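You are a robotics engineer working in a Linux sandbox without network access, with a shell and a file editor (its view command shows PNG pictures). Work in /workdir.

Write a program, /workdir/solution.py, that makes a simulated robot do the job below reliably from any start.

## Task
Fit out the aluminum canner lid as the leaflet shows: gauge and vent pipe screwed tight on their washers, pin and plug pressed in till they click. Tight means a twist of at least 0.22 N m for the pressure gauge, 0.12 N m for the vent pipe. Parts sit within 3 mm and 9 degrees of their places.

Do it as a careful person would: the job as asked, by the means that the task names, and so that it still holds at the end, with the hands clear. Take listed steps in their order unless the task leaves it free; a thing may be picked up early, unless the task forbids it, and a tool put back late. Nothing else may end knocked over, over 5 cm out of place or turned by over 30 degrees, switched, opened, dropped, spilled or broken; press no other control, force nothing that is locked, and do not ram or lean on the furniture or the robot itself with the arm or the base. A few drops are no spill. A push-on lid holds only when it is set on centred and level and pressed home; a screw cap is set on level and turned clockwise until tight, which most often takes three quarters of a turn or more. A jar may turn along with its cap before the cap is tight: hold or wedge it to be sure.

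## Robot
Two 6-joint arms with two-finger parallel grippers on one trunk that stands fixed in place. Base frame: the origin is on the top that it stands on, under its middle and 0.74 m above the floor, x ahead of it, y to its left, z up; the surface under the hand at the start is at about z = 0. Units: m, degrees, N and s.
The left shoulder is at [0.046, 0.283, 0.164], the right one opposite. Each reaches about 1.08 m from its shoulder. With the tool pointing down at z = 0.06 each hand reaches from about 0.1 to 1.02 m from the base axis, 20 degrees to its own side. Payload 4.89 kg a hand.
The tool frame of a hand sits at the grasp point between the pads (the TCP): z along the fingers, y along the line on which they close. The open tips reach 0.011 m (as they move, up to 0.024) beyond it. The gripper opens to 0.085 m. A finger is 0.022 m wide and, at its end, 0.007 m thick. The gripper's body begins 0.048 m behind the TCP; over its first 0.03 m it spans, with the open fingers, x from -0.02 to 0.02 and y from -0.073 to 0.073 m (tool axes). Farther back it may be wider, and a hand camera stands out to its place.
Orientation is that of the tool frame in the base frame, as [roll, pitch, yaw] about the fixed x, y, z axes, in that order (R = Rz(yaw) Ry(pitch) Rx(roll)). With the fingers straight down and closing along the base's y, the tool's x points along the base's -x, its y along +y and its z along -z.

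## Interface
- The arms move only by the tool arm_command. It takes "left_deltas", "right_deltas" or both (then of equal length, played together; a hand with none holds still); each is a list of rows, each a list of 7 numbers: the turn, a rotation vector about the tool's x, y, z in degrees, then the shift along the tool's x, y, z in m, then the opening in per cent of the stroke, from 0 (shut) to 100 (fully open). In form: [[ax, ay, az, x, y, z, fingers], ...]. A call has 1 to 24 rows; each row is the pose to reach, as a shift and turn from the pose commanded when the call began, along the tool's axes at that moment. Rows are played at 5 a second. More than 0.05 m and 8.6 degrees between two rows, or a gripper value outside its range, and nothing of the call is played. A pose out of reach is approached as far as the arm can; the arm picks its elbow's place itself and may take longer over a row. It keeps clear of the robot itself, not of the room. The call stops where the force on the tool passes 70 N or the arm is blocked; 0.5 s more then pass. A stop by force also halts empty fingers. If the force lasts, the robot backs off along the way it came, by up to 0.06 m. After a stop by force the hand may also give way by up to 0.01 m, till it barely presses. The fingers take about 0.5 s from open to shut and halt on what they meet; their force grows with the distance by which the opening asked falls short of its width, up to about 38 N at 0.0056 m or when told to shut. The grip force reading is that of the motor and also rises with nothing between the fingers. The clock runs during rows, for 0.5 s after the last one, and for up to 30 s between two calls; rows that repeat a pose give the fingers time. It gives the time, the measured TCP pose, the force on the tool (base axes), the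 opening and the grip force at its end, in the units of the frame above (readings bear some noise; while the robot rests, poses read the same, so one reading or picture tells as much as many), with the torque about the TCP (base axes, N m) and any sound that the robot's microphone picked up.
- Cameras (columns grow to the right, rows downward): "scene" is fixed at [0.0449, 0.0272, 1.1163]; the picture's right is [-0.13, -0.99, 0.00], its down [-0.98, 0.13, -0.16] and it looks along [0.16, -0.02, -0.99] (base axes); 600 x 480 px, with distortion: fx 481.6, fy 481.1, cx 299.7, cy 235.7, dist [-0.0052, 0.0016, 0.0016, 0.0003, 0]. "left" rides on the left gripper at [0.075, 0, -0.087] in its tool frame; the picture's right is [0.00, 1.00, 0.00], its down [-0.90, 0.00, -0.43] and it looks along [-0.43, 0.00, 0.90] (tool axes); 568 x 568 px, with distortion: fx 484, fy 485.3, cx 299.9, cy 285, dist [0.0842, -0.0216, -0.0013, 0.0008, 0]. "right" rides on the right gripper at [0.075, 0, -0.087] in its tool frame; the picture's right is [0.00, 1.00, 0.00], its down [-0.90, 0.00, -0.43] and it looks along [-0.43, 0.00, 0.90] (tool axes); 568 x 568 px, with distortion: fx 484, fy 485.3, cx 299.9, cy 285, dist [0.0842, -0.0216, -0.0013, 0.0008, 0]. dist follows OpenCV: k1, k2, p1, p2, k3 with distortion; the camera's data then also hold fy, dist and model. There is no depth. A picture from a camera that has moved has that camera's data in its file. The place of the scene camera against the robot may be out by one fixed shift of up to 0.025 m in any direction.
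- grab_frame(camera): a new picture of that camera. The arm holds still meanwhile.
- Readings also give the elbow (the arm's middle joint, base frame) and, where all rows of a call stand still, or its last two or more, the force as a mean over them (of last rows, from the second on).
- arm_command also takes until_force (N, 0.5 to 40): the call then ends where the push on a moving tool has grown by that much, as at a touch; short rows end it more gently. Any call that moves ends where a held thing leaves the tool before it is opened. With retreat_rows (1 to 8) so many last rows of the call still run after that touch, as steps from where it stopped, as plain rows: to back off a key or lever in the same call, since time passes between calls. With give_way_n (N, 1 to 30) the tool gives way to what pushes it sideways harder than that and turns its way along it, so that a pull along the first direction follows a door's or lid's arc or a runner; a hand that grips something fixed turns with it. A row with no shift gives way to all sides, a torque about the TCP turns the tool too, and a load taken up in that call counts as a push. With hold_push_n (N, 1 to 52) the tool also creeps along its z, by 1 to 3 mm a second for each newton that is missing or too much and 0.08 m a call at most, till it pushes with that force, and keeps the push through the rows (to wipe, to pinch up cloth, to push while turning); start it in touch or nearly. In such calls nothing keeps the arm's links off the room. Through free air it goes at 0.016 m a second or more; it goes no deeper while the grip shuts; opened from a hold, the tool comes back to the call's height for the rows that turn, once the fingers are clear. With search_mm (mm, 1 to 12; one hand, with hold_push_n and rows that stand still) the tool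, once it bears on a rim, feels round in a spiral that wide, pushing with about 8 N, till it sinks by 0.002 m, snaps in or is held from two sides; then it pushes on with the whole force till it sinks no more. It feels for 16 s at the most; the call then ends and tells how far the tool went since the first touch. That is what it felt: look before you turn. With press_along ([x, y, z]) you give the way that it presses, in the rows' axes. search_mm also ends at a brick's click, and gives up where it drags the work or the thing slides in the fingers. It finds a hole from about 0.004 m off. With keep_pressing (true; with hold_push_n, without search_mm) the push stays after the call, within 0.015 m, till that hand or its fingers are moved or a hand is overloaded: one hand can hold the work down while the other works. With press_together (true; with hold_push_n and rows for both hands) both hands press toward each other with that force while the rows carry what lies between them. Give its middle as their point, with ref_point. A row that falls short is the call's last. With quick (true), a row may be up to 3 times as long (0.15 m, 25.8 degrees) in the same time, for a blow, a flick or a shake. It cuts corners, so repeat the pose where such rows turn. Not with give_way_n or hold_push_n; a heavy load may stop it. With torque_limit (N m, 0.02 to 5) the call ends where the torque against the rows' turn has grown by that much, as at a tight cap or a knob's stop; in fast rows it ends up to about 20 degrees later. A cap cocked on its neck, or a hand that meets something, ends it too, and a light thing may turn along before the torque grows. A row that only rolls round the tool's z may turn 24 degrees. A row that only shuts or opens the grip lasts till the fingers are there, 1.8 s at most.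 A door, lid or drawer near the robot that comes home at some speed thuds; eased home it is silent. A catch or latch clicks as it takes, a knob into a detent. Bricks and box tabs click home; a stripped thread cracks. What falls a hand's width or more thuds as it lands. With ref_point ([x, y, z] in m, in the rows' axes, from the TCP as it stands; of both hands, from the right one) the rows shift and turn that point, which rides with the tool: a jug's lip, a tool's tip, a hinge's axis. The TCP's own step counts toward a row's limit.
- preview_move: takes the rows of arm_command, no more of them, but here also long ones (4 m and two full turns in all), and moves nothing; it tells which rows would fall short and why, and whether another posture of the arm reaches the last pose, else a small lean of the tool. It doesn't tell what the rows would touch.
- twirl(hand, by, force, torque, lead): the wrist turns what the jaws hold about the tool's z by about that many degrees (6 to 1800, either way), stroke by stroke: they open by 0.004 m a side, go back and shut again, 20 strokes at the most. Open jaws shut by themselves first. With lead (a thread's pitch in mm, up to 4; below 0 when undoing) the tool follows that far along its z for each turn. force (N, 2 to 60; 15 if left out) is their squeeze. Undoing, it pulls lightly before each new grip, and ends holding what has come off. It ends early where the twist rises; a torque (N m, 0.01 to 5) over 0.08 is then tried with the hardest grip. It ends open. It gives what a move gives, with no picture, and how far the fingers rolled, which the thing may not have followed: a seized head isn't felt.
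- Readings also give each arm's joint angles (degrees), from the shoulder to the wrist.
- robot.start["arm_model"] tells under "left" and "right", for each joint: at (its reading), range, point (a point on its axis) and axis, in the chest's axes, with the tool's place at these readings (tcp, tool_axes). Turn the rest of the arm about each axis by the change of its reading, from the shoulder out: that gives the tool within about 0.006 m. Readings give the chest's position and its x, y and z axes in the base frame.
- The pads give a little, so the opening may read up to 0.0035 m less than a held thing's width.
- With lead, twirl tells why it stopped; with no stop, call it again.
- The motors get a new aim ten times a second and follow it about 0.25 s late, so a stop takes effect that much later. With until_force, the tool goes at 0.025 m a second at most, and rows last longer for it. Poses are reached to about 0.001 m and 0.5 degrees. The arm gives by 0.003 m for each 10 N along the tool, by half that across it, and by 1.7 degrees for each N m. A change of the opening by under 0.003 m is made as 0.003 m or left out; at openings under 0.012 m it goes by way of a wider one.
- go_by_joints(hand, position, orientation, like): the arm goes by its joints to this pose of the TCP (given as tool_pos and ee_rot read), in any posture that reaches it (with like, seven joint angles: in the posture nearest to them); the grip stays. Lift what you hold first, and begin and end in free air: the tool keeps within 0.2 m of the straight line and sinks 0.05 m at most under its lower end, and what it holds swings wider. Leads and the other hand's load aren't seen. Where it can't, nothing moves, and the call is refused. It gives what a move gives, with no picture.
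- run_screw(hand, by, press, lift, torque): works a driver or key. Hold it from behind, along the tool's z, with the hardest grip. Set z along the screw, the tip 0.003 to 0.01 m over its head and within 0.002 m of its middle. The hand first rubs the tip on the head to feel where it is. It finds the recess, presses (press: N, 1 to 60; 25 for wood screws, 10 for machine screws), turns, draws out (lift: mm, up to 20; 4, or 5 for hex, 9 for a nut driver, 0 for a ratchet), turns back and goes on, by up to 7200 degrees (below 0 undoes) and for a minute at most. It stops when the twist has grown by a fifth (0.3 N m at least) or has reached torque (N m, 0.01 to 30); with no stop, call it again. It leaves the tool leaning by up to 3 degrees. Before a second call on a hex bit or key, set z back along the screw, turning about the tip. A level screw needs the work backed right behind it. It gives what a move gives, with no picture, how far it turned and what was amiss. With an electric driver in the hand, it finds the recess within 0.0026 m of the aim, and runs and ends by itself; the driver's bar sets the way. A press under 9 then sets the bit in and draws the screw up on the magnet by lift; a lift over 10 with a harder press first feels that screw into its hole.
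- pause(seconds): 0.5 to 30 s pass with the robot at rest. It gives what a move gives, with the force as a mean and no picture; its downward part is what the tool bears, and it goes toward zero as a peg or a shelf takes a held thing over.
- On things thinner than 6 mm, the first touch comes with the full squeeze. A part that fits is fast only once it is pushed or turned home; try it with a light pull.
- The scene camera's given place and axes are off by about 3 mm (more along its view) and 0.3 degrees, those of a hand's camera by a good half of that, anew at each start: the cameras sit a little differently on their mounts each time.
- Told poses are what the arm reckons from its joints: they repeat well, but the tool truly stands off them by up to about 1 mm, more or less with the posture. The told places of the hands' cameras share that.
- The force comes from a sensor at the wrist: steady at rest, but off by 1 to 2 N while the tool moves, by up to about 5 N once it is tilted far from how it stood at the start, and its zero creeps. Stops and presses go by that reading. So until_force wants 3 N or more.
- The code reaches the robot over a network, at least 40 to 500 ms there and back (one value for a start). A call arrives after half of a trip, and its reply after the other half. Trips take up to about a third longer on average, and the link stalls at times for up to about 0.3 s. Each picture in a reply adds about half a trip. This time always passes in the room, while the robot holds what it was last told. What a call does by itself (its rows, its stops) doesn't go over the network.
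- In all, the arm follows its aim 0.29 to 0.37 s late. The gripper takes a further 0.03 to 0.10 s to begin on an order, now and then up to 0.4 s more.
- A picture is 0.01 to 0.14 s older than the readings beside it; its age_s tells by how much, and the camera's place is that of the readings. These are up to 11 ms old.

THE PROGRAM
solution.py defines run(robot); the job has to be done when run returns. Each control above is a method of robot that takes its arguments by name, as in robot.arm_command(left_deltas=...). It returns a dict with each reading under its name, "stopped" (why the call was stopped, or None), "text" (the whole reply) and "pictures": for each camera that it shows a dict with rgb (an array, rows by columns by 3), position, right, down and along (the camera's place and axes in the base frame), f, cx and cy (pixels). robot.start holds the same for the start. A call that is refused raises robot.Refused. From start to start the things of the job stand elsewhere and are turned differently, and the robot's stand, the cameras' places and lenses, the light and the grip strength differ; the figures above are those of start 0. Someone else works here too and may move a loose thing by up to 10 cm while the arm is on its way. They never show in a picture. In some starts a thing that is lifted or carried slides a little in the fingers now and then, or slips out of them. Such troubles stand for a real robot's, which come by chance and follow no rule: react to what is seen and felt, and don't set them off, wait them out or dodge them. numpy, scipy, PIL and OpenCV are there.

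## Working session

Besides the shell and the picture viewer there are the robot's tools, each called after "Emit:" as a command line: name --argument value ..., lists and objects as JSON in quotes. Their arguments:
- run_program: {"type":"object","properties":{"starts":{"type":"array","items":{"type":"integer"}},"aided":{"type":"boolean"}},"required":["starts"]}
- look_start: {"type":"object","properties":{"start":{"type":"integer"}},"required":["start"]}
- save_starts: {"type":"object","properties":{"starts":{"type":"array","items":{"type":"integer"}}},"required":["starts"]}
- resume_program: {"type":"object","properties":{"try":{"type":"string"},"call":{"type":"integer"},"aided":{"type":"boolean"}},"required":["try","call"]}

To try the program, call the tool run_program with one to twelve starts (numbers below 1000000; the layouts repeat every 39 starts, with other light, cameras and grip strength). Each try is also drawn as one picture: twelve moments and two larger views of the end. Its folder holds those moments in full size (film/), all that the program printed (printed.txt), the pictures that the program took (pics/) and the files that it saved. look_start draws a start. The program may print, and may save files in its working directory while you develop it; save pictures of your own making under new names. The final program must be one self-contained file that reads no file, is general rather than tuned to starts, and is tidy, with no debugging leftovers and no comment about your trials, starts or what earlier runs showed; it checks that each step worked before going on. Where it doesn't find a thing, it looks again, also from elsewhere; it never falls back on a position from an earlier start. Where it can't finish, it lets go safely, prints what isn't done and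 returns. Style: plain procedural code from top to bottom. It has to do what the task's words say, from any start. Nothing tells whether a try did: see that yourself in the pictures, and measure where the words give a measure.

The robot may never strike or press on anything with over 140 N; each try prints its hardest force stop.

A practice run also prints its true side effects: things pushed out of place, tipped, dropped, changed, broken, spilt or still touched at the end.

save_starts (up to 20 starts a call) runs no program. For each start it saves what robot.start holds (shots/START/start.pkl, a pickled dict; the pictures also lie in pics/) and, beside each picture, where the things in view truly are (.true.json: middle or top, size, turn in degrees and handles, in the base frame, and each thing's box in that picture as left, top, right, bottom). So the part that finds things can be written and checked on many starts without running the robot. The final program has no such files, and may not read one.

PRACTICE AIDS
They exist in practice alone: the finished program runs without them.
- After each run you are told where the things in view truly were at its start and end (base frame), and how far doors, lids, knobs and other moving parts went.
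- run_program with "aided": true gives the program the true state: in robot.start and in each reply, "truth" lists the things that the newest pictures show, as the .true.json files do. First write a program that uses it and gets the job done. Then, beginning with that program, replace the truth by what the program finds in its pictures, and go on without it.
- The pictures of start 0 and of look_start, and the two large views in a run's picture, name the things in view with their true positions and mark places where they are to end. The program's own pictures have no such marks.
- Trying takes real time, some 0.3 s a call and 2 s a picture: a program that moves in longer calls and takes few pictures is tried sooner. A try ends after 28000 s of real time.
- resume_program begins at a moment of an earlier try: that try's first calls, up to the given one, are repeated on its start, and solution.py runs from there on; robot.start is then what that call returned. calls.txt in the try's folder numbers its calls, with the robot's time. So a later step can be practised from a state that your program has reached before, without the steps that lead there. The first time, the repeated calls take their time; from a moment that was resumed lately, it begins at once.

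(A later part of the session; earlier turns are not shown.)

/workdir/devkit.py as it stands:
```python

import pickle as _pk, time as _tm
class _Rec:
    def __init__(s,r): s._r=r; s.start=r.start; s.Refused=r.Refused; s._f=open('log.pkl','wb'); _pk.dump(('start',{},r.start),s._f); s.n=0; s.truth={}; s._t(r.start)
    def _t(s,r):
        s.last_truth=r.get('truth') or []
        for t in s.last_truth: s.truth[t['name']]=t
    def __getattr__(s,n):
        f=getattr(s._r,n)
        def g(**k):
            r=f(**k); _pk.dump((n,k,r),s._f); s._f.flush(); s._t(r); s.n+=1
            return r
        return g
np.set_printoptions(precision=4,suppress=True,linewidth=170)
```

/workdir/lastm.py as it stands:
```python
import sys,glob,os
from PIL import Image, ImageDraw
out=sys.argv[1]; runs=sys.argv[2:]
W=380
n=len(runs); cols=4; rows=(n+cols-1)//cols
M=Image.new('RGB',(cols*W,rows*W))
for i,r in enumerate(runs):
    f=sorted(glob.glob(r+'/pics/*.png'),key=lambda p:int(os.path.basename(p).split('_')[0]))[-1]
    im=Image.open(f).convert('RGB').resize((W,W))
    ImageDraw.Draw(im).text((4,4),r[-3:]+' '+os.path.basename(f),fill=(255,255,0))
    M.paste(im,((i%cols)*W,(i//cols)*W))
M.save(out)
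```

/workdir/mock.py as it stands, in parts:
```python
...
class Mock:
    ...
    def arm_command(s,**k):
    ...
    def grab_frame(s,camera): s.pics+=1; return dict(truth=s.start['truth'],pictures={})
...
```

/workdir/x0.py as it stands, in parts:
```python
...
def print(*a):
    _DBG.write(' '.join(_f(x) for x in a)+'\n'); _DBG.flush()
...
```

```bash
cd /workdir; python3 lastm.py /tmp/m.png runs/066_start4* | tail -2; timeout 300 python3 t78.py runs/066_start475 runs/066_start477 runs/066_start480 | tail -6; cat src/l_seat.py
```

```text
475 [(0.73, 3.5), (0.72, 4.3)]
477 [(0.57, 7.9), (0.63, 7.9)]
480 [(0.68, 2.7), (0.94, 3.5)]


# ---------------------------------------------------------------- seating the parts

# For each part: its hole, the part that it goes on, and in mm the height of its seat, how deep it goes
# from a first touch, and how far above the seat it may stop and still count as gone in.
SEATS = {"plug": ("plug", None, 30, 9, 7.5), "pin": ("pin", None, 30.5, 13, 10.5),
         "blue washer": ("vent", None, 30, 2, 0), "red washer": ("gauge", None, 30, 2, 0),
         "vent": ("vent", "blue washer", 33, 11, 6.5), "gauge": ("gauge", "red washer", 33, 11, 6.5),
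         "regulator": ("vent", "vent", 49, 22, 13),
         "ring 1": ("vent", "regulator", 53, 43, 13), "ring 2": ("vent", "regulator", 63, 33, 8)}
TWISTS = {"vent": 0.12, "gauge": 0.22}
THREAD_PITCH, FEWEST_DEGREES = 1.0, 540


def seat_of(name):
    """A part's pose on the lid, in the lid's axes."""
    hole, _, height = SEATS[name][:3]
    return np.array([*LID_HOLES[hole][:2], height]) * MM, np.eye(3)


def seat_goals(name):
    """The poses in which a part may be set on. The gauge takes just over three turns, and is to end facing the vent."""
    position, axes = compose(cell["lid"], seat_of(name))
    return [(position, axes @ turn("z", yaw)) for yaw in ([22] if name == "gauge" else YAWS)]


def find_lid():
    """Measures anew where the lid is, from one side after the other."""
    views, hands = [], [cell["holder"]] if cell["held"] else HANDS
    for distance in (0.38, 0.45, 0.42, 0.5):
        views.append(look_at(cell["lid"][0] + LID_TOP * UP, views[-1:], distance, hands))
        pose, _ = see_lid(views[-1], cell["lid"][0], 0.22)
        print('  find_lid',list(_),pose and (pose[0]-cell['lid'][0])*1e3) #D
        if pose:
            return set_lid(pose)
    raise Setback("the lid is not to be found")


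def offset_seen(view, name):
    """How far off its seat a view shows a part, or None."""
    seat = compose(cell["lid"], seat_of(name))
    score, seen = see_seated([view], name, seat)
    print('  seen',name,round(score,2),(seen[0] - seat[0])*1e3); dbg(view,'seated '+name,seen) #D
    return seen[0] - seat[0] if score > 0.35 else None


def in_place(name):
    """Whether a washer lies in its recess or the regulator sits on the vent pipe, as seen from one of three sides."""
    find_lid()
    point, views = middle(name, compose(cell["lid"], seat_of(name))), []
    for _ in range(3):
        views.append(look_at(point, views, 0.25, without=[name, "vent", "ring 1", "ring 2"]))
        offset = offset_seen(views[-1], name)
        if offset is not None and norm(offset) < (0.002 if "washer" in name else 0.006):
            return True
    return False


def aim_at_seat(name):
    """The tool pose that seats the held part, after a last look at the seat."""
    hand, hold, (_, under, _, depth, _) = cell["holder"], invert(cell["in hand"]), SEATS[name]
    views = []
    for _ in range(3):
        ease, goal = best_setting(name, hand, hold, width_of(hand), seat_goals(name))
        if ease == -np.inf:
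            raise Setback(f"the {name} cannot be set in place with this grip")
        mark = np.r_[goal[0][:2], {"vent": 0.04, "regulator": 0.09}.get(under, 0.0295)]
        view = peek(shifted(compose(goal, hold), max(depth - 11, 0) * MM * UP), mark, views)
        views.append(view)
        if under in ("vent", "regulator"):
            offset = offset_seen(view, under)
        else:
            hole = hole_near(view, mark, 0.004)
            offset = None if hole is None or under and offset_seen(view, under) is None else hole - mark
        print('  offset',offset if offset is None else offset*1e3) #D
        # A ring darkens the view of the regulator's knob, which then only tells that it is there.
        if offset is not None and under == "regulator" and norm(offset) < 0.006:
            return compose(goal, hold)
        if offset is not None and norm(offset) < 0.003:
            set_lid(shifted(cell["lid"], offset))
            return compose(shifted(goal, offset), hold)
        find_lid()
    if under and under != "vent":
        del cell["fitted"][under]
    raise Setback(f"the seat of the {name} is not to be seen")


def press_in(name, tool, depth, slack):
    """Presses the pin or the plug in till it clicks: as it is held, and then, if need be, with the shut finger tips."""
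    hand = cell["holder"]
    push_down(hand, insert(tool, depth, slack, push=12), 45)
    glide(hand, (pose_of(hand)[0], tool[1]))
    let_go(hand)
    if not cell["clicked"]:
        top = place(cell["things"][name], points_of(name)[:, 2].max() * UP)
        tools = [(np.r_[seat_goals(name)[0][0][:2], top[2] + tip_reach(0) + 0.012], tool_axes(yaw)) for yaw in YAWS]
        tool = tools[ease_of(hand, tools, 0, support(top)).argmax()]
        cell["opening"][hand] = 0
        travel(hand, tool)
        free = force_on(hand)[2]
        approach(hand, shifted(tool, -0.022 * UP))
        push_down(hand, free, 58)
        settle(hand, shifted(tool, 0.03 * UP), 0.01)
    if not cell["clicked"]:
        raise Setback(f"the {name} does not click")


def lay_washer(name, tool):
    """Lets a washer go just above its recess, with the tips clear of the rim, and looks that it lies in it."""
    hand = cell["holder"]
    travel(hand, shifted(tool, 0.025 * UP))
    settle(hand, shifted(tool, 0.012 * UP))
    glide(hand, shifted(tool, 0.0038 * UP), 0.002)
    rep(hand,'  over'); trh() #D
    let_go(hand)
    cell["things"][name] = compose(cell["lid"], seat_of(name))
    offset = offset_seen(snap(hand), name)
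    if offset is None or norm(offset) > 0.002:
        raise Setback(f"the {name} does not lie in its recess")


def twist_on(hand, angle=0):
    """The torque about the upright after a turn by an angle, as the mean of some readings, since a tight grip chatters."""
    tool = rolled(cell["aim"][hand], angle)
    return float(np.mean([play(hand, [tool] * rows)[hand + "_ft_torque"][2] for rows in (2, 1, 1, 1, 1, 1, 1)]))


def tighten(hand, free):
    """Turns on by small steps, till the part has borne its twist at rest after three of them; whether it has."""
    twists = []
    for _ in range(15):
        twists.append(twist_on(hand, 2) - free)
        print('    tighten',round(twists[-1],2)) #D
        if sum(twist > TWISTS[cell["held"]] for twist in twists) == 3:
            return True
    return False


def square_dial(hand):
    """Tightens the gauge a little further while its dial is still short of facing the vent pipe."""
    for _ in range(8):
        _, axes = compose(invert(cell["lid"]), compose(pose_of(hand), cell["in hand"]))
        print('    dial',round(wrap(heading(axes[:, 0]), 180),1)); tr('pressure gauge','aluminum lid') #D
        if wrap(heading(axes[:, 0]), 180) > 4:
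            play(hand, [rolled(cell["aim"][hand], 2)] * 2)


def twirl_vent(hand):
    """Turns the vent pipe with the robot's own strokes; whether it got tight, and after how many degrees."""
    turned = 0
    for _ in range(4):
        reply = call("twirl", hand=hand, by=750, lead=THREAD_PITCH, force=20, torque=1.8 * TWISTS["vent"])
        cell["aim"][hand], cell["opening"][hand] = pose_of(hand), width_of(hand)
        turned += reply.get("fingers rolled", 0)
        rep(hand,'  twirl'); tr('vent pipe') #D
        if "torque asked for" in (reply["stopped"] or ""):
            free = twist_on(hand)
            grip(hand, cell["grip width"] - SQUEEZE)
            if tighten(hand, free):
                return True, turned
    return False, turned


def turn_gauge(hand):
    """Like twirl_vent, but by half turns, since the dial needs a wider opening between strokes than twirl makes."""
    free, turned = twist_on(hand), 0
    for _ in range(12):
        start, roll = cell["aim"][hand], -joints_of(hand)[5] * mirror(hand)[1]
        if roll > 60:
            grip(hand, 0.072)
            play(hand, [rolled(start, -angle) for angle in (*range(18, 181, 18), 180)])
            grip(hand, cell["grip width"] - SQUEEZE)
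            check_grip()
            start, roll = cell["aim"][hand], roll - 180
        angles = np.linspace(0, 150 - roll, int((150 - roll) / (7.6 if turned < 800 else 3.8)) + 2)[1:]
        reply = play(hand, [rolled(backed(start, -THREAD_PITCH * MM / 2), angle) for angle in angles], torque_limit=0.12)
        turned += -joints_of(hand)[5] * mirror(hand)[1] - roll
        rep(hand,f'  stroke {turned:.0f}') #D
        if reply["stopped"] and tighten(hand, free):
            square_dial(hand)
            return True, turned
    return False, turned


def screw_in(name, tool):
    """Grips the part anew over the middle of its hole and screws it tight. One that has not caught is lifted out again."""
    hand, turned = cell["holder"], 0
    grip(hand, cell["grip width"] + 0.01)
    settle(hand, shifted(tool, min(cell["aim"][hand][0][2] - tool[0][2], 0.004) * UP), 0.003)
    grip(hand, cell["grip width"] - SQUEEZE)
    if not still_held():
        raise Setback(f"the {name} does not stand in its hole")
    cell["grip width"] = width_of(hand)
    play(hand, [shifted(cell["aim"][hand], -MM * UP)] * 2)
    for _ in range(2):
        tight, degrees = (twirl_vent if name == "vent" else turn_gauge)(hand)
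        turned += degrees
        if tight and turned > FEWEST_DEGREES:
            return let_go(hand)
        grip(hand, cell["grip width"] - SQUEEZE)
        if approach(hand, shifted(cell["aim"][hand], 0.016 * UP)) < 0.003:
            raise Setback(f"the {name} has not caught its thread")
    let_go(hand)
    raise Setback(f"the {name} is stuck in its thread", weight=MOST_SETBACKS)


def fit(name):
    """Brings one part to its place."""
    fetch(name)
    tool, (depth, slack) = aim_at_seat(name), np.array(SEATS[name][3:]) * MM
    if name in ("plug", "pin"):
        press_in(name, tool, depth, slack)
    elif "washer" in name:
        lay_washer(name, tool)
    elif name in SCREWING_GRIPS:
        insert(tool, depth, slack)
        screw_in(name, tool)
    else:
        insert(tool, depth, slack)
        let_go(cell["holder"])
```

View /tmp/m.png

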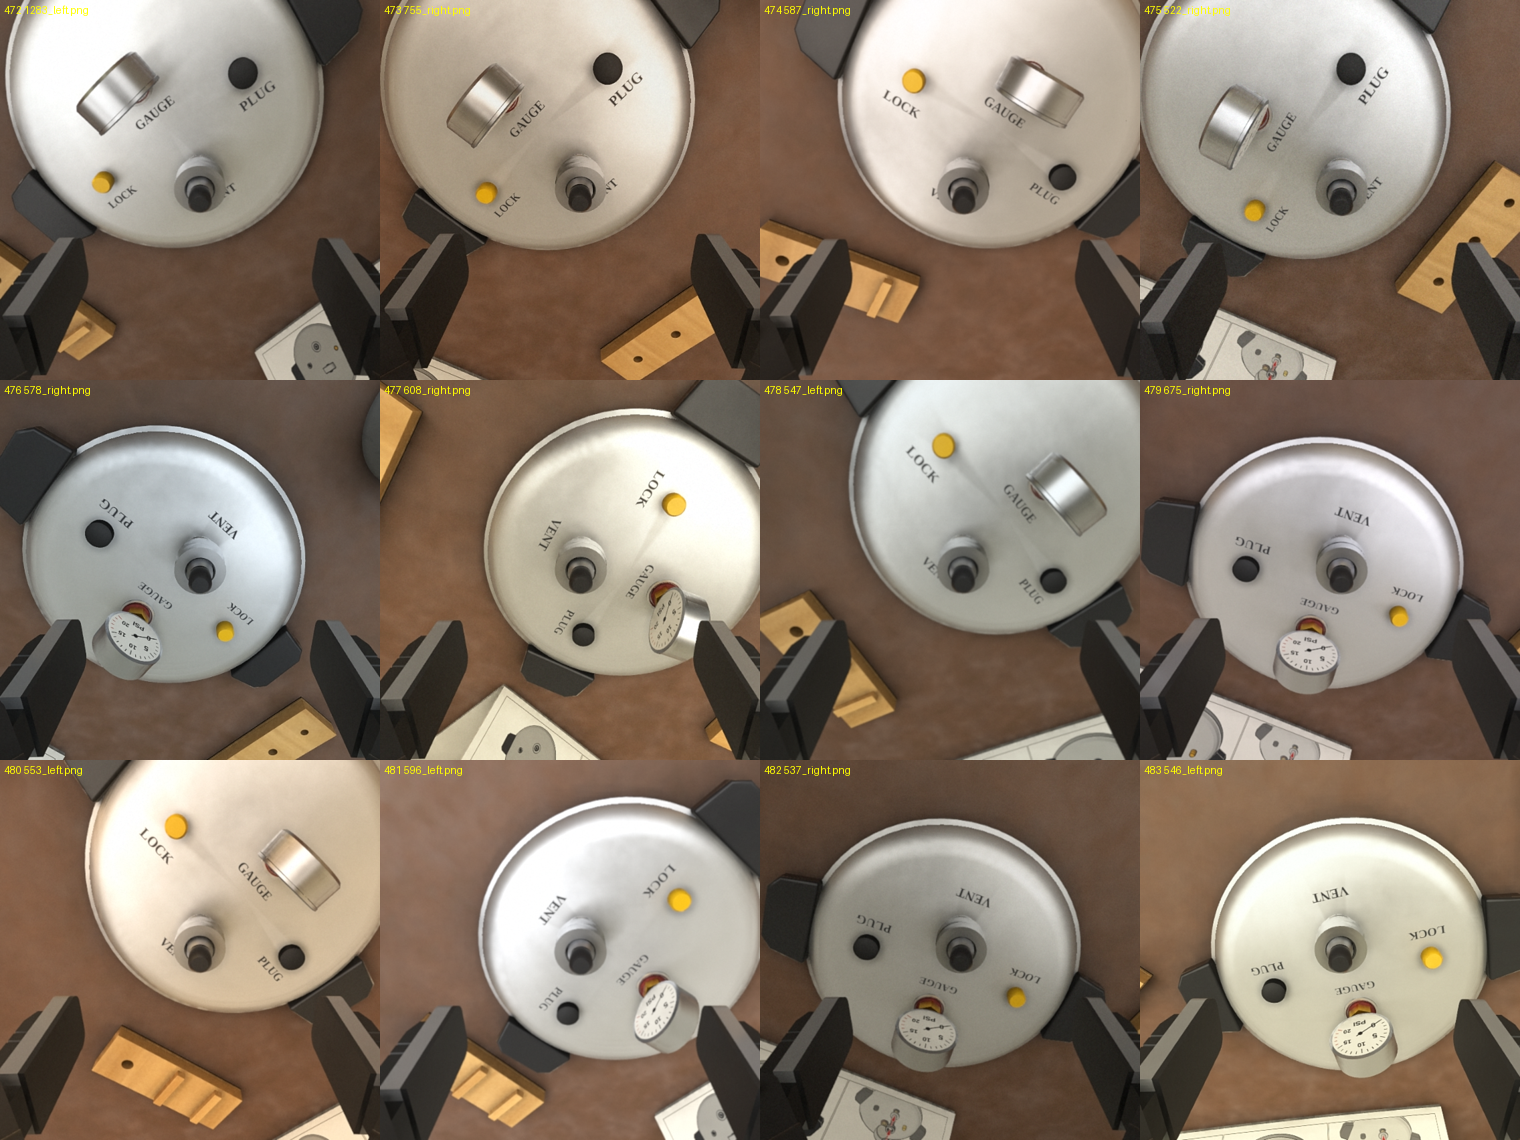

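```bash
cd /workdir; ls runs/066_start477; sed -n 1,3p runs/066_start477/calls.txt | cut -c1-300; grep -n "torque_limit" runs/066_start477/calls.txt | tail -2 | cut -c1-300; ls -d runs/*/ | wc -l; grep -l "dial" runs/*/dbg.txt 2>/dev/null | tail -20 | tr '\n' ' '
```

```text
calls.txt
film
film.png
pics
printed.txt
solution.py
1 1.1 s arm_command
2 2.3 s arm_command
3 7.8 s arm_command
243
runs/058_start434/dbg.txt 
```

```bash
cd /workdir; for f in $(grep -l "  dial" runs/*/dbg.txt 2>/dev/null | tail -6); do echo $f; grep -A200 "stroke" $f | grep -B8 -A3 "  dial" | grep -E "tighten|dial|pressure gauge|stroke" | cut -c1-170 | awk '/dial/{d++} d<=1 || d==8' | head -16; done
```

```text
runs/058_start434/dbg.txt
    tighten 0.08
    tighten 0.09
    tighten 0.17
    tighten 0.18
    tighten 0.16
    tighten 0.29
    tighten 0.28
    tighten 0.37
    dial -18.9
     TRUE pressure gauge [256.0 -74.0 63.0] yaw 161.0 tilt 0 [22.0 103.0]
```

```bash
cd /workdir; cat t78.py | head -30; timeout 560 python3 t78.py runs/063_start4* runs/064_start4* 2>&1 | tr '\n' ';' | cut -c1-1500
```

```text
import off,pickle,glob,time,sys,os,re
from multiprocessing import Pool
G=off.load(); globals().update({k:v for k,v in G.items() if not k.startswith('__')})
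np.set_printoptions(precision=1,suppress=True)
s=pickle.load(open(sorted(glob.glob('shots/*/start.pkl'))[0],'rb'))
class R: start=s
def one(d):
    begin(R)
    names=[f.split('/')[-1][:-4] for f in sorted(glob.glob(d+'/pics/*.png'),key=lambda p:int(os.path.basename(p).split('_')[0])) if 'scene' not in f and '000' not in f]
    A=off.picviews(G,d,names[:8])
    for h in HANDS: cell['tint'][h]=table_tint([v for v in A if v['hand']==h] or A)
    cell['fitted']={n:seat_of(n) for n in PARTS}
    out=[]
    for v in off.picviews(G,d,names[-2:]):
        eye,ax=camera_of(v); c=eye+ax[:,2]*(0.03-eye[2])/ax[2,2]
        lid,_=see_lid(v,c,0.22)
        if not lid: continue
        seat=compose(lid,seat_of('gauge'))
        fits=[refine([v],'seated gauge',(seat[0],seat[1]@turn('z',y)),np.eye(6)[[0,1,5]],{'steel':'edges'}) for y in (-12,-4,4,12)]
        sc,po=max(fits,key=lambda e:e[0])
        out.append((round(sc,2),round(wrap(heading(po[1][:,0])-heading(lid[1][:,0])),1)))
        c=place(lid,[0,0.042,0.076]); a=overhead(v,v['rgb'],c,0.06,0.0003)
        M=cv2.getRotationMatrix2D((200,200),heading(lid[1][:,0]),1); a=cv2.warpAffine(a,M,(401,401))[::-1,:,::-1]
    return d[-3:],out,a
if __name__=='__main__':
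    with Pool(2) as p: res=p.map(one,sys.argv[1:])
    for k,o,_ in res: print(k,o)
```

```bash
cd /workdir; grep -h -i -E "crack|strip" runs/*/dbg.txt runs/*/printed.txt 2>/dev/null | head -5; for f in runs/*/dbg.txt; do awk '/tighten/{if($2>m)m=$2} END{if(m>0.3)printf "%s ",m}' $f; done; echo; cat src/d_move.py | sed -n 1,80p
```

```text
|#379 |#437 0.46 0.51 0.41 0.44 0.38 0.53 0.39 0.43 0.38 0.41 0.47 0.38 0.4 0.42 0.43 0.45 0.38 0.4 0.46 0.43 0.4 0.66 0.45 0.41 0.4 0.39 0.4 0.45 0.46 0.5 0.49 0.38 0.33 0.38 0.34 0.31 0.32 0.37 0.33 0.32 0.31 0.35 0.34 0.35 0.32 0.44 0.32 0.33 0.34 0.35 0.34 0.31 0.32 0.37 0.33 0.35 0.4 

# ---------------------------------------------------------------- moving

PARKED = np.array([-155.0, 0.0, 100.0, 100.0, 90.0, -60.0])
RAISED = np.array([0.0, -15.0, 95.0, 80.0, 90.0, 0.0])
MOST_SETBACKS = 10


class Setback(Exception):
    """A step did not go as meant, and is tried again. One that leaves little hope weighs as much as several."""

    def __init__(self, message, weight=1):
        super().__init__(message)
        self.weight = weight


def joints_of(hand):
    return np.delete(np.array(cell["now"][hand + "_joint angles"], float), 2)


def width_of(hand):
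    return float(cell["now"][hand + "_grip_width"])


def force_on(hand):
    return np.array(cell["now"][hand + "_ft_force"], float)


def pose_of(hand):
    axes = Rotation.from_euler("xyz", cell["now"][hand + "_ee_rot"], degrees=True).as_matrix()
    return np.array(cell["now"][hand + "_tool_pos"], float), axes


def call(control, **arguments):
    """Runs one of the robot's moving controls and keeps its readings."""
    try:
        cell["now"] = getattr(cell["robot"], control)(**arguments)
    except cell["robot"].Refused as refusal:
        raise Setback(f"{control} was refused: {refusal}") from None
    cell["clicked"] |= "snap" in (cell["now"].get("heard") or "")
    return cell["now"]


def play(hand, poses, **options):
    """Sends the TCP through poses, a row each; returns the last reply. Rows count from the pose last aimed at."""
    for first in range(0, len(poses), 24):
        rows, aim = [], invert(cell["aim"][hand])
        for pose in poses[first:first + 24]:
            shift, axes = compose(aim, pose)
            row = np.r_[Rotation.from_matrix(axes).as_rotvec(degrees=True), shift, cell["opening"][hand] / STROKE * 100]
            rows.append(row.tolist())
        reply = call("arm_command", **{hand + "_deltas": rows}, **options)
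        short = reply["stopped"] or "out of reach" in reply["text"]
        cell["aim"][hand] = pose_of(hand) if short else pose
        if short:
            break
    return reply


def between(start, end, shares):
    """Poses on the straight way from one pose to another."""
    swing = Rotation.from_matrix(start[1].T @ end[1]).as_rotvec()
    return [(start[0] + s * (end[0] - start[0]), start[1] @ Rotation.from_rotvec(s * swing).as_matrix()) for s in shares]


def glide(hand, pose, step=0.015, **options):
    """Moves the TCP in a straight line, by one step a row."""
    here = cell["aim"][hand]
    count = int(max(norm(pose[0] - here[0]) / step, swing_between(here, pose) / 6)) + 1
    return play(hand, between(here, pose, np.arange(1, count + 1) / count), **options)


def learn_aim(hand):
    """Corrects the pose that the robot is thought to aim at by where the tool stands in free air."""
    aim, here = cell["aim"][hand], pose_of(hand)
    far = norm(aim[0] - here[0]) > 1.5 * MM or swing_between(aim, here) > 0.7
    cell["aim"][hand] = between(aim, here, [0.95 if far else 0.6])[0]


def settle(hand, pose, step=0.015):
```

```bash
cd /workdir; sed -i 's/    out=\[\]$/    out=[]; a=None/' t78.py; timeout 560 python3 t78.py runs/063_start4* runs/064_start4* 2>&1 | python3 -c "
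import sys,ast
for l in sys.stdin:
    k,o=l.split(' ',1)
    try: o=ast.literal_eval(o); print(k,max(o)[1] if o else None,end='; ')
    except Exception as e: print(l[:80])
"; echo; grep -h -i -E "crack|strip" runs/*/dbg.txt runs/*/printed.txt 2>/dev/null | cut -c1-200 | head -4
```

```text
448 -6.6; 449 4.6; 450 4.1; 451 3.0; 452 5.1; 453 1.0; 454 0.8; 455 4.3; 456 5.2; 457 5.6; 458 5.8; 459 1.8; 460 None; 461 3.3; 462 3.9; 463 None; 464 1.2; 465 3.7; 466 4.1; 467 7.6; 468 7.6; 469 4.7; 470 4.8; 471 4.7; 
```

View /workdir/runs/066_start472/film.png

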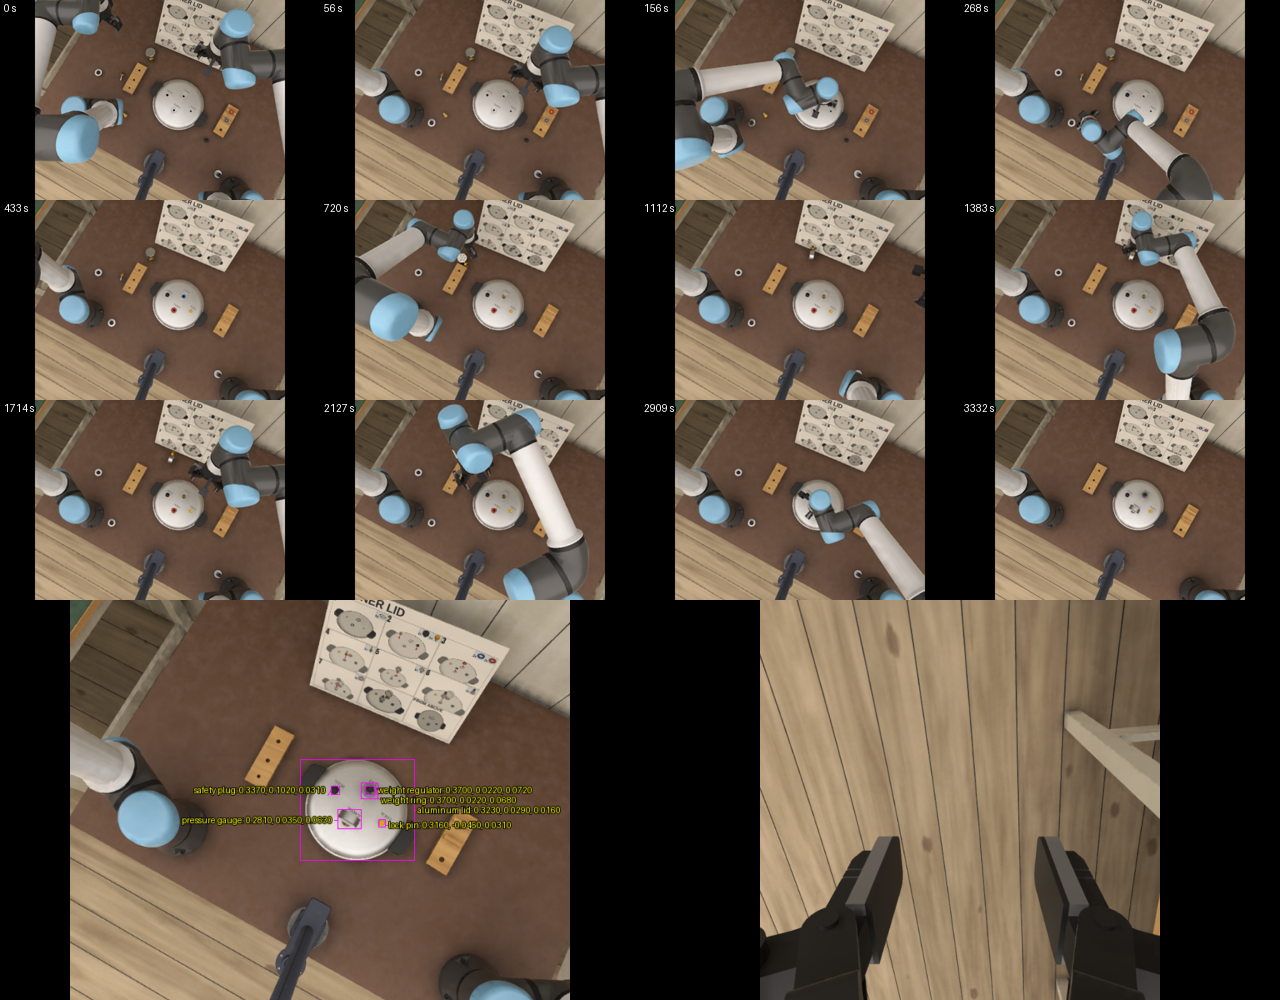

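```bash
cd /workdir; ls runs/066_start472/pics/*.png | sed 's/.*\///; s/.png//' | sort -n | tr '\n' ' ' | sed 's/_left/L/g; s/_right/R/g'; cat mont.py
```

```text
000L 000R 000_scene 008L 011L 013L 016L 025R 028R 030R 033R 037R 040R 042R 045R 047R 050R 052R 055R 064L 067L 069L 072L 074L 076L 079L 081L 084L 086L 089L 096L 118L 121L 128R 136R 155R 157R 165L 174L 181L 183L 185L 189L 198L 205L 207L 209L 217R 224R 234R 236R 238R 245R 299R 301R 308L 315L 318L 320L 322L 324L 326L 333R 335R 337R 339R 341R 343R 350L 357L 359L 369L 371L 373L 380R 387R 389R 391R 393R 395R 402L 404L 406L 408L 410L 412L 414L 416L 418L 421L 423L 425L 427L 433R 435R 437R 439R 443R 445R 447R 449R 451R 453R 455R 470L 472L 474L 476L 479L 481L 487R 489R 491R 493R 500L 503L 505L 507L 509L 511L 514L 516L 518L 520L 523L 529R 531R 533R 535R 538R 540R 542R 544R 546R 549R 551R 564L 566L 570L 572L 574L 576L 578L 581L 583L 585L 587L 589L 595R 597R 600R 602R 605R 607R 609R 611R 613R 615R 617R 624L 626L 628L 630L 632L 634L 636L 638L 640L 642L 648R 651R 653R 655R 657R 659R 676L 678L 681L 683L 685L 687L 693R 695R 697R 699R 701R 703R 706R 709R 711R 713R 716R 718R 720R 722R 724R 730L 732L 734L 736L 739L 741L 743L 745L 747L 750L 752L 754L 756L 758L 760L 763L 765L 767L 769L 771L 777R 779R 781R 783R 786R 788R 791R 793R 795R 797R 799R 802R 804R 806R 808R 811R 813R 815R 817R 819R 826L 828L 830L 832L 834L 836L 838L 840L 842L 844L 846L 875L 877L 879L 881L 883L 889R 891R 893R 895R 897R 899R 905L 912L 915L 921R 928R 930R 932R 934R 937R 939R 941R 943R 945R 951L 953L 955L 957L 960L 963L 965L 967L 969L 971L 973L 975L 982L 984L 1003L 1005L 1007L 1014R 1021R 1167R 1169R 1171R 1173R 1175R 1177R 1184L 1186L 1188L 1190L 1192L 1194L 1196L 1203L 1212L 1214L 1217L 1219L 1221L 1223L 1229R 1231R 1233R 1235R 1237R 1239R 1241R 1248R 1261L 1264L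 1266L 1272L 1281L 1283L import sys,cv2,numpy as np
# mont.py out cols scale rot files...
out,cols,sc,rot=sys.argv[1],int(sys.argv[2]),float(sys.argv[3]),int(sys.argv[4])
ims=[]
for f in sys.argv[5:]:
    a=cv2.imread(f)
    if rot: a=a[::-1,::-1].copy()
    a=cv2.resize(a,None,fx=sc,fy=sc,interpolation=cv2.INTER_CUBIC if sc>1 else cv2.INTER_AREA)
    cv2.putText(a,f.split('/')[-1][:-4],(3,14),0,0.5,(0,255,255),1)
    ims.append(a)
H=max(a.shape[0] for a in ims);W=max(a.shape[1] for a in ims)
rows=(len(ims)+cols-1)//cols
M=np.zeros((rows*H,cols*W,3),np.uint8)
for i,a in enumerate(ims): M[i//cols*H:i//cols*H+a.shape[0],i%cols*W:i%cols*W+a.shape[1]]=a
cv2.imwrite(out,M)
```

```bash
cd /workdir/runs/066_start472/pics; python3 /workdir/mont.py /tmp/m.png 6 0.42 0 402_left.png 404_left.png 406_left.png 408_left.png 410_left.png 412_left.png 443_right.png 445_right.png 447_right.png 449_right.png 451_right.png 453_right.png 455_right.png 470_left.png 472_left.png 546_right.png 549_right.png 551_right.png 564_left.png 566_left.png 613_right.png 615_right.png 617_right.png 657_right.png 659_right.png 676_left.png 842_left.png 844_left.png 846_left.png 875_left.png
```

```text
(no output)
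```

View /tmp/m.png

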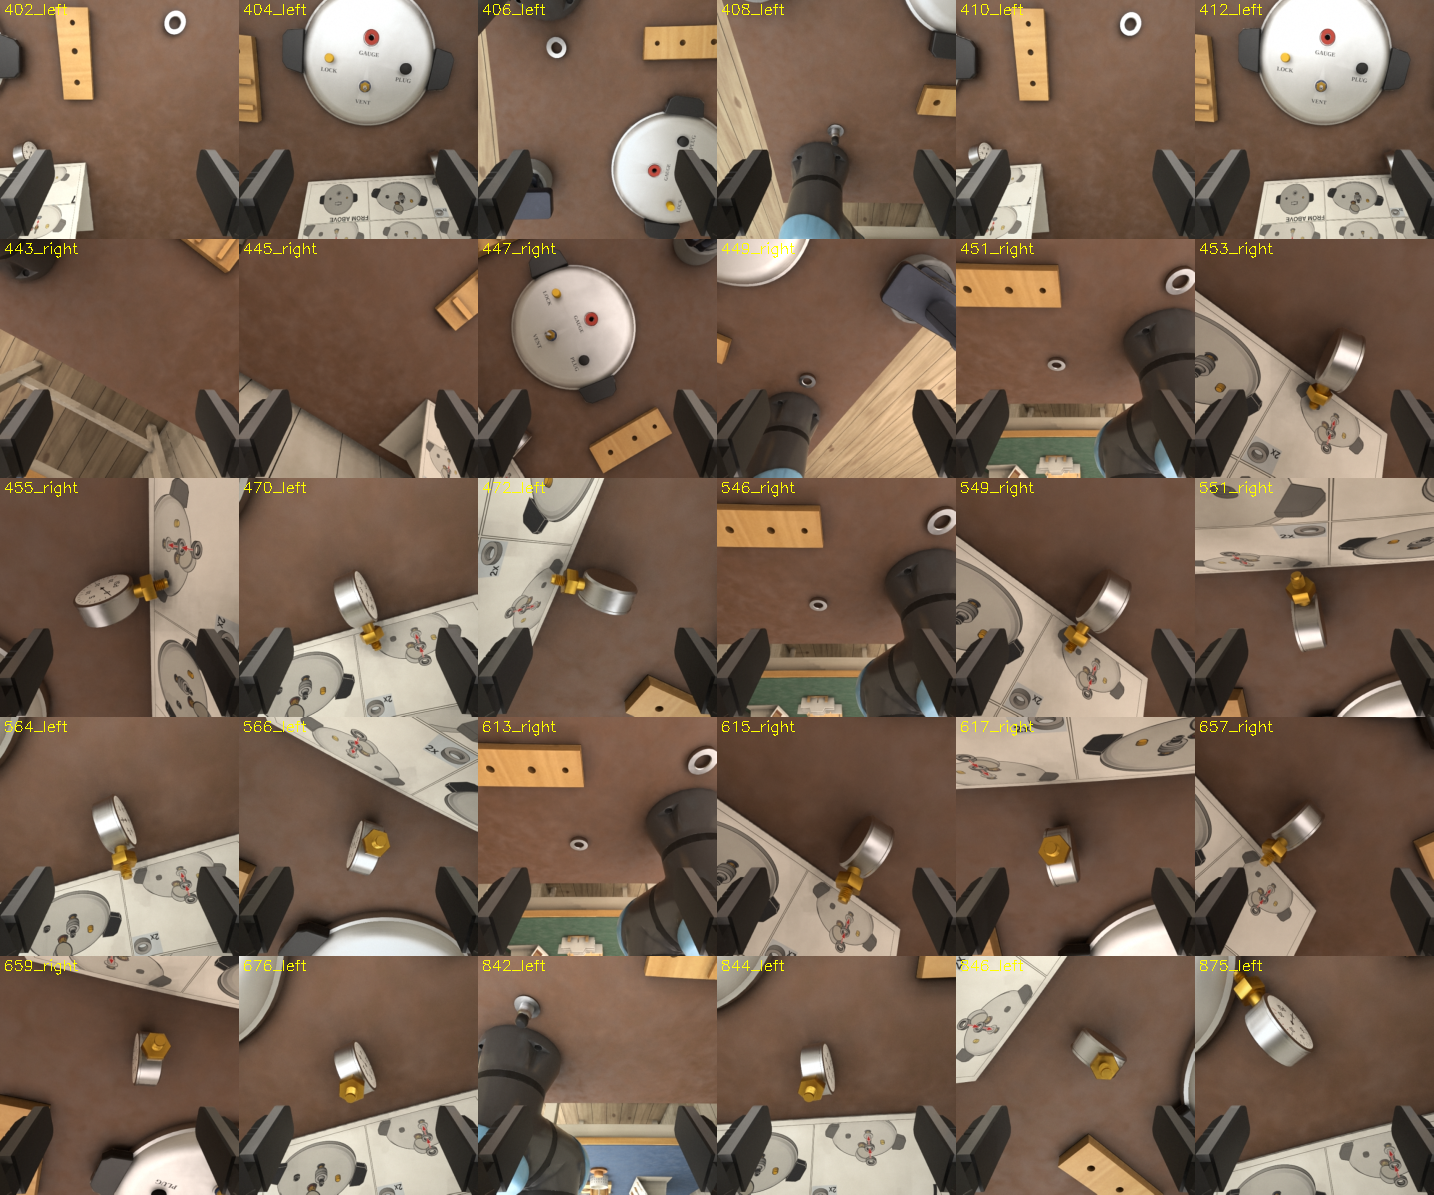

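```bash
cd /workdir; cat > t89.py <<'EOF'
import sys,re,glob,os
for d in sys.argv[1:]:
    L=[l.split() for l in open(d+'/calls.txt') if re.match(r'\d+ ',l)]
    t=[float(l[1]) for l in L]; k=[l[3] for l in L]
    dt=[0]+[b-a for a,b in zip(t,t[1:])]
    tw=[i for i,x in enumerate(k) if x=='twirl']
    if not tw: continue
    # longest run of arm_command calls after the vent
    best=(0,0,0); i=tw[-1]+60
    while i<len(k):
        j=i
        while j<len(k) and k[j]=='arm_command': j+=1
        if j-i>best[0]: best=(j-i,i,j)
        i=j+1
    n,i,j=best
    print(d[-3:],n,' '.join('%.1f'%x for x in dt[j-26:j]))
EOF
python3 t89.py runs/066_start477 runs/064_start467 runs/064_start468 runs/066_start476 runs/066_start480 runs/063_start448; sed -n 1,60p src/j_hands.py
```

```text
477 101 0.9 0.8 1.1 0.9 0.8 0.9 0.9 0.8 0.9 1.1 0.9 0.8 0.9 0.9 0.8 0.9 1.1 1.1 1.3 1.0 1.1 1.1 1.1 1.2 2.1 5.2
467 107 1.0 1.0 1.0 1.2 1.0 1.0 1.0 1.0 1.0 1.0 1.1 1.0 1.0 1.0 1.0 1.0 1.0 1.2 1.1 1.4 1.2 1.2 1.2 1.4 2.2 4.1
468 145 1.1 1.2 1.1 1.1 1.3 1.1 1.2 1.1 1.2 1.1 1.1 1.4 1.1 1.2 1.1 1.1 1.1 1.1 1.5 1.3 1.4 1.3 1.4 1.5 2.3 3.7
476 124 1.0 0.9 0.9 1.0 0.9 1.1 1.2 0.9 0.9 0.9 1.0 0.9 0.9 1.2 0.9 0.9 1.0 0.9 0.9 0.9 1.2 1.1 1.1 1.4 2.1 3.1
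480 101 1.0 1.0 1.1 1.0 1.0 1.0 1.0 1.0 0.9 1.2 1.0 1.0 1.0 1.0 0.9 1.0 1.2 1.2 1.2 1.1 1.2 1.2 1.2 1.4 2.2 5.5
448 123 1.0 1.0 1.3 1.0 1.0 1.1 1.0 1.1 1.0 1.2 1.1 1.0 1.1 1.0 1.0 1.1 1.2 1.0 1.1 1.0 1.1 1.0 1.0 1.5 2.2 3.0


# ---------------------------------------------------------------- planning grasps

# Where the pads meet a part: the ends of that line and the width there in mm, and the turns about its axis that will do.
ANY_SPIN, ALONG_BAR = range(0, 360, 15), (70, 90, 110, 250, 270, 290)
GRIPS = {"pin": ((0, 0, 0), (0, 0, 11), 17, ANY_SPIN), "plug": ((0, 0, 0), (0, 0, 8), 22, ANY_SPIN),
         "vent": ((0, 0, 18), (0, 0, 35), 6.5, ANY_SPIN), "gauge": ((0, -10, 43), (0, 10, 43), 54, (0, 180)),
         "regulator": ((0, 0, 10), (0, 0, 27), 19.5, ANY_SPIN), "ring": ((0, 0, 1), (0, 0, 9), 40, ANY_SPIN),
         "red washer": ((0, 0, 0), (0, 0, 3), 26, ANY_SPIN), "blue washer": ((0, 0, 0), (0, 0, 3), 20, ANY_SPIN)}
SCREWING_GRIPS = {"vent": ((0, 0, 0), (0, 0, 11), 17.3, range(30, 360, 60)),
                  "gauge": ((0, 0, 46), (0, 0, 66), 23, (90, 270))}
HEXAGON = (0, 0, 0), (0, 0, 11), 19, ANY_SPIN
# The lowest level on a part, in mm, that the fingers may come to, since it is wider below.
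LOWEST = {"vent": 13, "regulator": 6}
PAD_HALF_WIDTH = 0.011
HOVER = 0.06
YAWS = range(0, 360, 15)


def backed(pose, distance):
    """A tool pose drawn back along the fingers."""
    return shifted(pose, -distance * pose[1][:, 2])


def rolled(pose, angle):
    """A tool pose turned about the fingers, clockwise as seen from behind."""
    return pose[0], pose[1] @ turn("z", angle)


def floor_under(pose, height):
    """A level in the base frame, as an upward direction and a height in a part's own axes."""
    return pose[1][2], height - pose[0][2]


def walls_beside(name, pose, room):
    """The sides of what stands close to a part, with some room before them, in the same form as floors."""
    point, walls = middle(name, pose), []
    for solid in known_solids([name]):
        gap, *probes = distance_to(solid, point + np.vstack([np.zeros(3), MM * np.eye(3)]))
        away = (np.array(probes) - gap) / MM
        if 0 < gap < 0.02 and away[2] < 0.9:
            walls.append((away @ pose[1], away @ (point - pose[0]) - gap + room))
    return walls


def hold_on(grip_line, axes, floors):
    """How good the best grip with these tool axes is, and its tool pose on the part; the tips stay above the floors."""
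    first, last, width = (np.array(value) * MM for value in grip_line[:3])
    line = (np.linspace(first, last, 7) - (first + last) / 2) @ axes
    across, depth = (grid.ravel() for grid in np.meshgrid(np.arange(-10, 10.1, 0.5) * MM, np.arange(-4, 16, 0.25) * MM))
    cover = np.minimum(PAD_HALF_WIDTH - np.abs(line[:, :1] - across), depth - line[:, 2:])
    worth = np.clip(cover / (0.1 * width + 0.002) + 0.3, 0, 1.3).mean(axis=0) - np.abs(across) - 0.5 * depth
    tips = (first + last) / 2 + np.outer(across, axes[:, 0]) + np.outer(depth, axes[:, 2])
    for up, lowest in floors:
        worth[tips @ up - PAD_HALF_WIDTH * abs(axes[:, 0] @ up) - (width / 2 + 0.007) * abs(axes[:, 1] @ up) < lowest] = -1
    best = worth.argmax()
    return worth[best], (tips[best] - tip_reach(width) * axes[:, 2], axes)
```

```bash
cd /workdir; cat > t90.py <<'EOF'
import sys,re,glob,os,numpy as np
for d in sys.argv[1:]:
    L=[l.split() for l in open(d+'/calls.txt') if re.match(r'\d+ ',l)]
    t=[float(l[1]) for l in L]; k=[l[3] for l in L]
    dt=[0]+[b-a for a,b in zip(t,t[1:])]
    tw=[i for i,x in enumerate(k) if x=='twirl']
    if not tw: continue
    best=(0,0,0); i=tw[-1]+60
    while i<len(k):
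        j=i
        while j<len(k) and k[j]=='arm_command': j+=1
        if j-i>best[0]: best=(j-i,i,j)
        i=j+1
    n,i,j=best
    while dt[j-1]>2 or dt[j-2]>2 or dt[j-3]>2: j-=1
    e=j
    s=e-1
    while dt[s]<2: s-=1
    tail=dt[s+1:e+4]
    base=np.median(tail)
    print(d[-3:],len(tail),''.join('^' if x>base+0.65 else '+' if x>base+0.12 else '.' for x in tail))
EOF
python3 t90.py runs/063_start4* runs/064_start4* runs/066_start4*
```

```text
448 82 +......+......+......+......+......+......+......+......+......+......+......+^^.^
449 72 +......+......+....................+......+......+......^......++.+.^^^.
450 80 +......+......+......+......+......+......+......+......+......+......++++++^^^^
451 67 +...........................+.............................+...+^^+.
452 68 +......+......+......+......+......+......+......+.......+++++.+^^.^
453 73 +......+......+......+......+......+......+......+......+......++++++^^.^
454 55 +......+......+......+......+......+......+......+^^^^^
455 4 ^.^.
456 72 +......+......+......+......+.............+.+....+......+......+.+.+^^.^
457 74 +......+......+......+......+......+......+......+......+......+++++.^^^.^
458 4 ^.^.
459 97 +......+......+......+......+......+......+......+......++.....+......+......+......+......++^^.^
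461 54 +......+......+......+......+......+.......++++.++^^^^
462 4 ^..^
464 67 +.............+..........................................+.+.+^^^^+
465 61 ...................................+......+.......+.+..^^^.^.
466 4 ^.^.
467 67 +......+......+......+......+......+......+.............+.+++++^^.^
468 73 +..+...+......+......+......+......+......+......+......+......++++++^^.^
469 66 +.............+......+......+......+......+......+......++++++^^.^
470 85 +....................+......+......+......+......+......+......+..............+++^^.^
471 60 +......+....................+....................+.+.++.^^^.
472 66 ...................................+.....................+..++^^.^
473 4 .+.^
474 4 ^.^.
475 61 .......+......+.............+....................+.+.+..+^^.^
476 85 +......+......+......+......+......+......+......+......+.....++......+......++++^^.^
477 61 +......+.............+......+......+......+......+++.++++^^.^
478 61 +......+......+......+......+......+......+......++.+++++^^^+
479 55 +....................+....................++.++++++^^.^
480 61 +......+......+......+......+.............+......+++.++++^^.^
481 72 +......+......+......+......+......+......+......+......+......+++++^^.^
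482 67 +......+......+......+......+......+......+......+......+++++++^^.^
483 4 ^.^.
```

```bash
cd /workdir; grep -n "def tr\b\|def tr(" -A12 devkit.py | head -40; sed -n 80,100p src/d_move.py; python3 - <<'EOF'
import re
for d in ('runs/066_start477','runs/066_start479'):
    L=[l.split() for l in open(d+'/calls.txt') if re.match(r'\d+ ',l)]
    t=[float(l[1]) for l in L]; k=[l[3] for l in L]; dt=[0]+[b-a for a,b in zip(t,t[1:])]
    tw=[i for i,x in enumerate(k) if x=='twirl']; best=(0,0,0); i=tw[-1]+60
    while i<len(k):
        j=i
        while j<len(k) and k[j]=='arm_command': j+=1
        if j-i>best[0]: best=(j-i,i,j)
        i=j+1
    n,i,j=best
    print(d,' '.join('%s:%.1f'%(L[q][0],dt[q]) for q in range(j-22,j)))
EOF
ls runs/066_start477/pics/*.png | sed 's/.*\///; s/.png//' | sort -n | tail -32 | head -14 | tr '\n' ' '
```

```text
def settle(hand, pose, step=0.015):
    """Glides to a pose in free air."""
    glide(hand, pose, step)
    learn_aim(hand)


def grip(hand, opening):
    """Asks the fingers for an opening and returns the width that they reach."""
    cell["opening"][hand] = float(np.clip(opening, 0, STROKE))
    play(hand, [cell["aim"][hand]] * 2)
    return width_of(hand)


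def route(hand, goal):
    """Joint angles to pass on a free way to the goal: as low as is safe, or else by way of other postures."""
    start, width, load = joints_of(hand), width_of(hand), load_balls(hand)
    solids, ends = known_solids(), forward(hand, [start, goal])
    clutter = box((np.array([0.4, 0, 0]), np.eye(3)), 1.4, 2.0, 2 * clutter_height())
    berth = [(pose, half + 0.04) for pose, half in leaflet_solids()]
    # Each set of solids is kept at a distance that grows, by its slope, from what the ends of the way allow.
    rules = [(things, link, clearance(hand, [start, goal], width, things, load, True, link), slope)
runs/066_start477 462:0.8 463:0.9 464:0.9 465:0.8 466:0.9 467:1.1 468:0.9 469:0.8 470:0.9 471:0.9 472:0.8 473:0.9 474:1.1 475:1.1 476:1.3 477:1.0 478:1.1 479:1.1 480:1.1 481:1.2 482:2.1 483:5.2
runs/066_start479 525:1.0 526:1.1 527:1.1 528:1.1 529:1.2 530:1.1 531:1.1 532:1.1 533:1.0 534:1.1 535:1.0 536:1.3 537:1.3 538:1.2 539:1.3 540:1.3 541:1.3 542:1.3 543:1.3 544:1.5 545:2.2 546:3.9
299_left 301_left 304_left 311_left 320_left 323_left 326_left 335_left 389_left 391_left 395_left 402_left 404_left 413_left 
```

```bash
cd /workdir; cat > solution.py <<'EOF'
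import numpy as np
def run(robot):
    s=robot.start
    hand=min(("left","right"),key=lambda h:s[h+"_grip_width"])
    op=(s[hand+"_grip_width"]-0.009)/0.085*100
    def cmd(a,n): return robot.arm_command(**{hand+"_deltas":[[0,0,a,0,0,0,op]]*n})
    def truth():
        T={}
        for cam in (hand,):
            for t in robot.grab_frame(camera=cam).get("truth",[]): T[t["name"]]=t
        return [round(T[n]["yaw"],1) if n in T else None for n in ("pressure gauge","aluminum lid")]
    for i in range(26):
        R=[cmd(2 if i else 0,2)]+[cmd(0,1) for _ in range(4)]
        print(2*i,'yaw',R[-1][hand+"_ee_rot"][2],'tq',round(np.mean([r[hand+"_ft_torque"][2] for r in R]),2),'w',R[-1][hand+"_grip_width"],[r.get("heard") for r in R if r.get("heard")],truth() if i%2==0 else '')
EOF
```

```text
(no output)
```

Emit:
resume_program --try "runs/066_start477" --call 473 --aided true

```text
start 477: the program ran to its end; ended at 1199 s after 143 calls; force stops 0; side effects: psi gauge is still touched; picture: runs/067_start477/film.png
truly, at the start (base frame, m): aluminum lid middle [0.233, -0.094, 0.016], turned 0.0 degrees; red washer middle [0.336, -0.351, 0.028], turned -96.0 degrees; blue washer middle [0.284, -0.345, 0.028], turned -96.0 degrees; weight regulator middle [0.292, -0.464, 0.024], turned -85.0 degrees; weight ring middle [0.166, 0.315, 0.005], turned 0.0 degrees; weight ring middle [0.224, 0.24, 0.005], turned 150.0 degrees; pressure gauge middle [0.311, 0.087, 0.012], turned 105.0 degrees; vent pipe middle [0.081, 0.106, 0.009], turned -93.0 degrees; lock pin middle [0.314, 0.345, 0.009], turned -29.0 degrees; safety plug middle [0.258, -0.264, 0.01], turned -123.0 degrees; leaflet middle [0.593, 0.039, 0.133], turned -108.0 degrees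; washer block middle [0.284, -0.345, 0.013], turned -96.0 degrees
truly, at the end (base frame, m): aluminum lid middle [0.232, -0.094, 0.016], turned 0.0 degrees; red washer middle [0.232, -0.052, 0.031], turned -132.0 degrees; blue washer middle [0.232, -0.142, 0.031], turned -133.0 degrees; weight regulator middle [0.292, -0.464, 0.024], turned -85.0 degrees; weight ring middle [0.166, 0.315, 0.005], turned 0.0 degrees; weight ring middle [0.224, 0.24, 0.005], turned 150.0 degrees; pressure gauge middle [0.232, -0.052, 0.063], turned -20.0 degrees; vent pipe middle [0.232, -0.142, 0.046], turned 173.0 degrees; lock pin middle [0.158, -0.097, 0.03], turned 4.0 degrees; safety plug middle [0.306, -0.098, 0.032], turned -108.0 degrees; fitting block middle [0.29, 0.15, 0.009], turned -90.0 degrees; washer block middle [0.284, -0.345, 0.013], turned -96.0 degrees; leaflet middle [0.593, 0.039, 0.133], turned -108.0 degrees
0 yaw -164.8 tq 0.19 w 0.0231 [] [16.0, 0.0]
2 yaw -166.4 tq 0.39 w 0.0231 [] 
4 yaw -168.4 tq 0.45 w 0.0231 [] [13.0, 0.0]
6 yaw -170.3 tq 0.47 w 0.0237 [] 
8 yaw -172.3 tq 0.52 w 0.0239 [] [10.0, 0.0]
10 yaw -174.2 tq 0.51 w 0.0239 [] 
12 yaw -176.2 tq 0.54 w 0.0244 [] [7.0, 0.0]
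14 yaw -178.3 tq 0.56 w 0.0247 [] 
16 yaw 179.9 tq 0.56 w 0.0247 [] [5.0, 0.0]
18 yaw 177.9 tq 0.59 w 0.0252 [] 
20 yaw 175.6 tq 0.55 w 0.0255 [] [2.0, 0.0]
22 yaw 173.9 tq 0.58 w 0.0255 [] 
24 yaw 172.0 tq 0.61 w 0.026 [] [-1.0, 0.0]
26 yaw 169.7 tq 0.64 w 0.026 [] 
28 yaw 168.0 tq 0.6 w 0.0265 [] [-4.0, 0.0]
30 yaw 165.8 tq 0.65 w 0.0265 [] 
32 yaw 164.0 tq 0.64 w 0.0268 [] [-7.0, 0.0]
34 yaw 161.8 tq 0.63 w 0.0273 [] 
36 yaw 160.0 tq 0.65 w 0.0273 [] [-10.0, 0.0]
38 yaw 157.9 tq 0.65 w 0.0276 [] 
40 yaw 155.9 tq 0.67 w 0.0276 [] [-13.0, 0.0]
42 yaw 153.8 tq 0.68 w 0.0281 [] 
44 yaw 152.1 tq 0.68 w 0.0281 [] [-16.0, 0.0]
46 yaw 150.0 tq 0.69 w 0.0283 [] 
48 yaw 147.9 tq 0.74 w 0.0289 [] [-19.0, 0.0]
50 yaw 145.9 tq 0.75 w 0.0289 []
```

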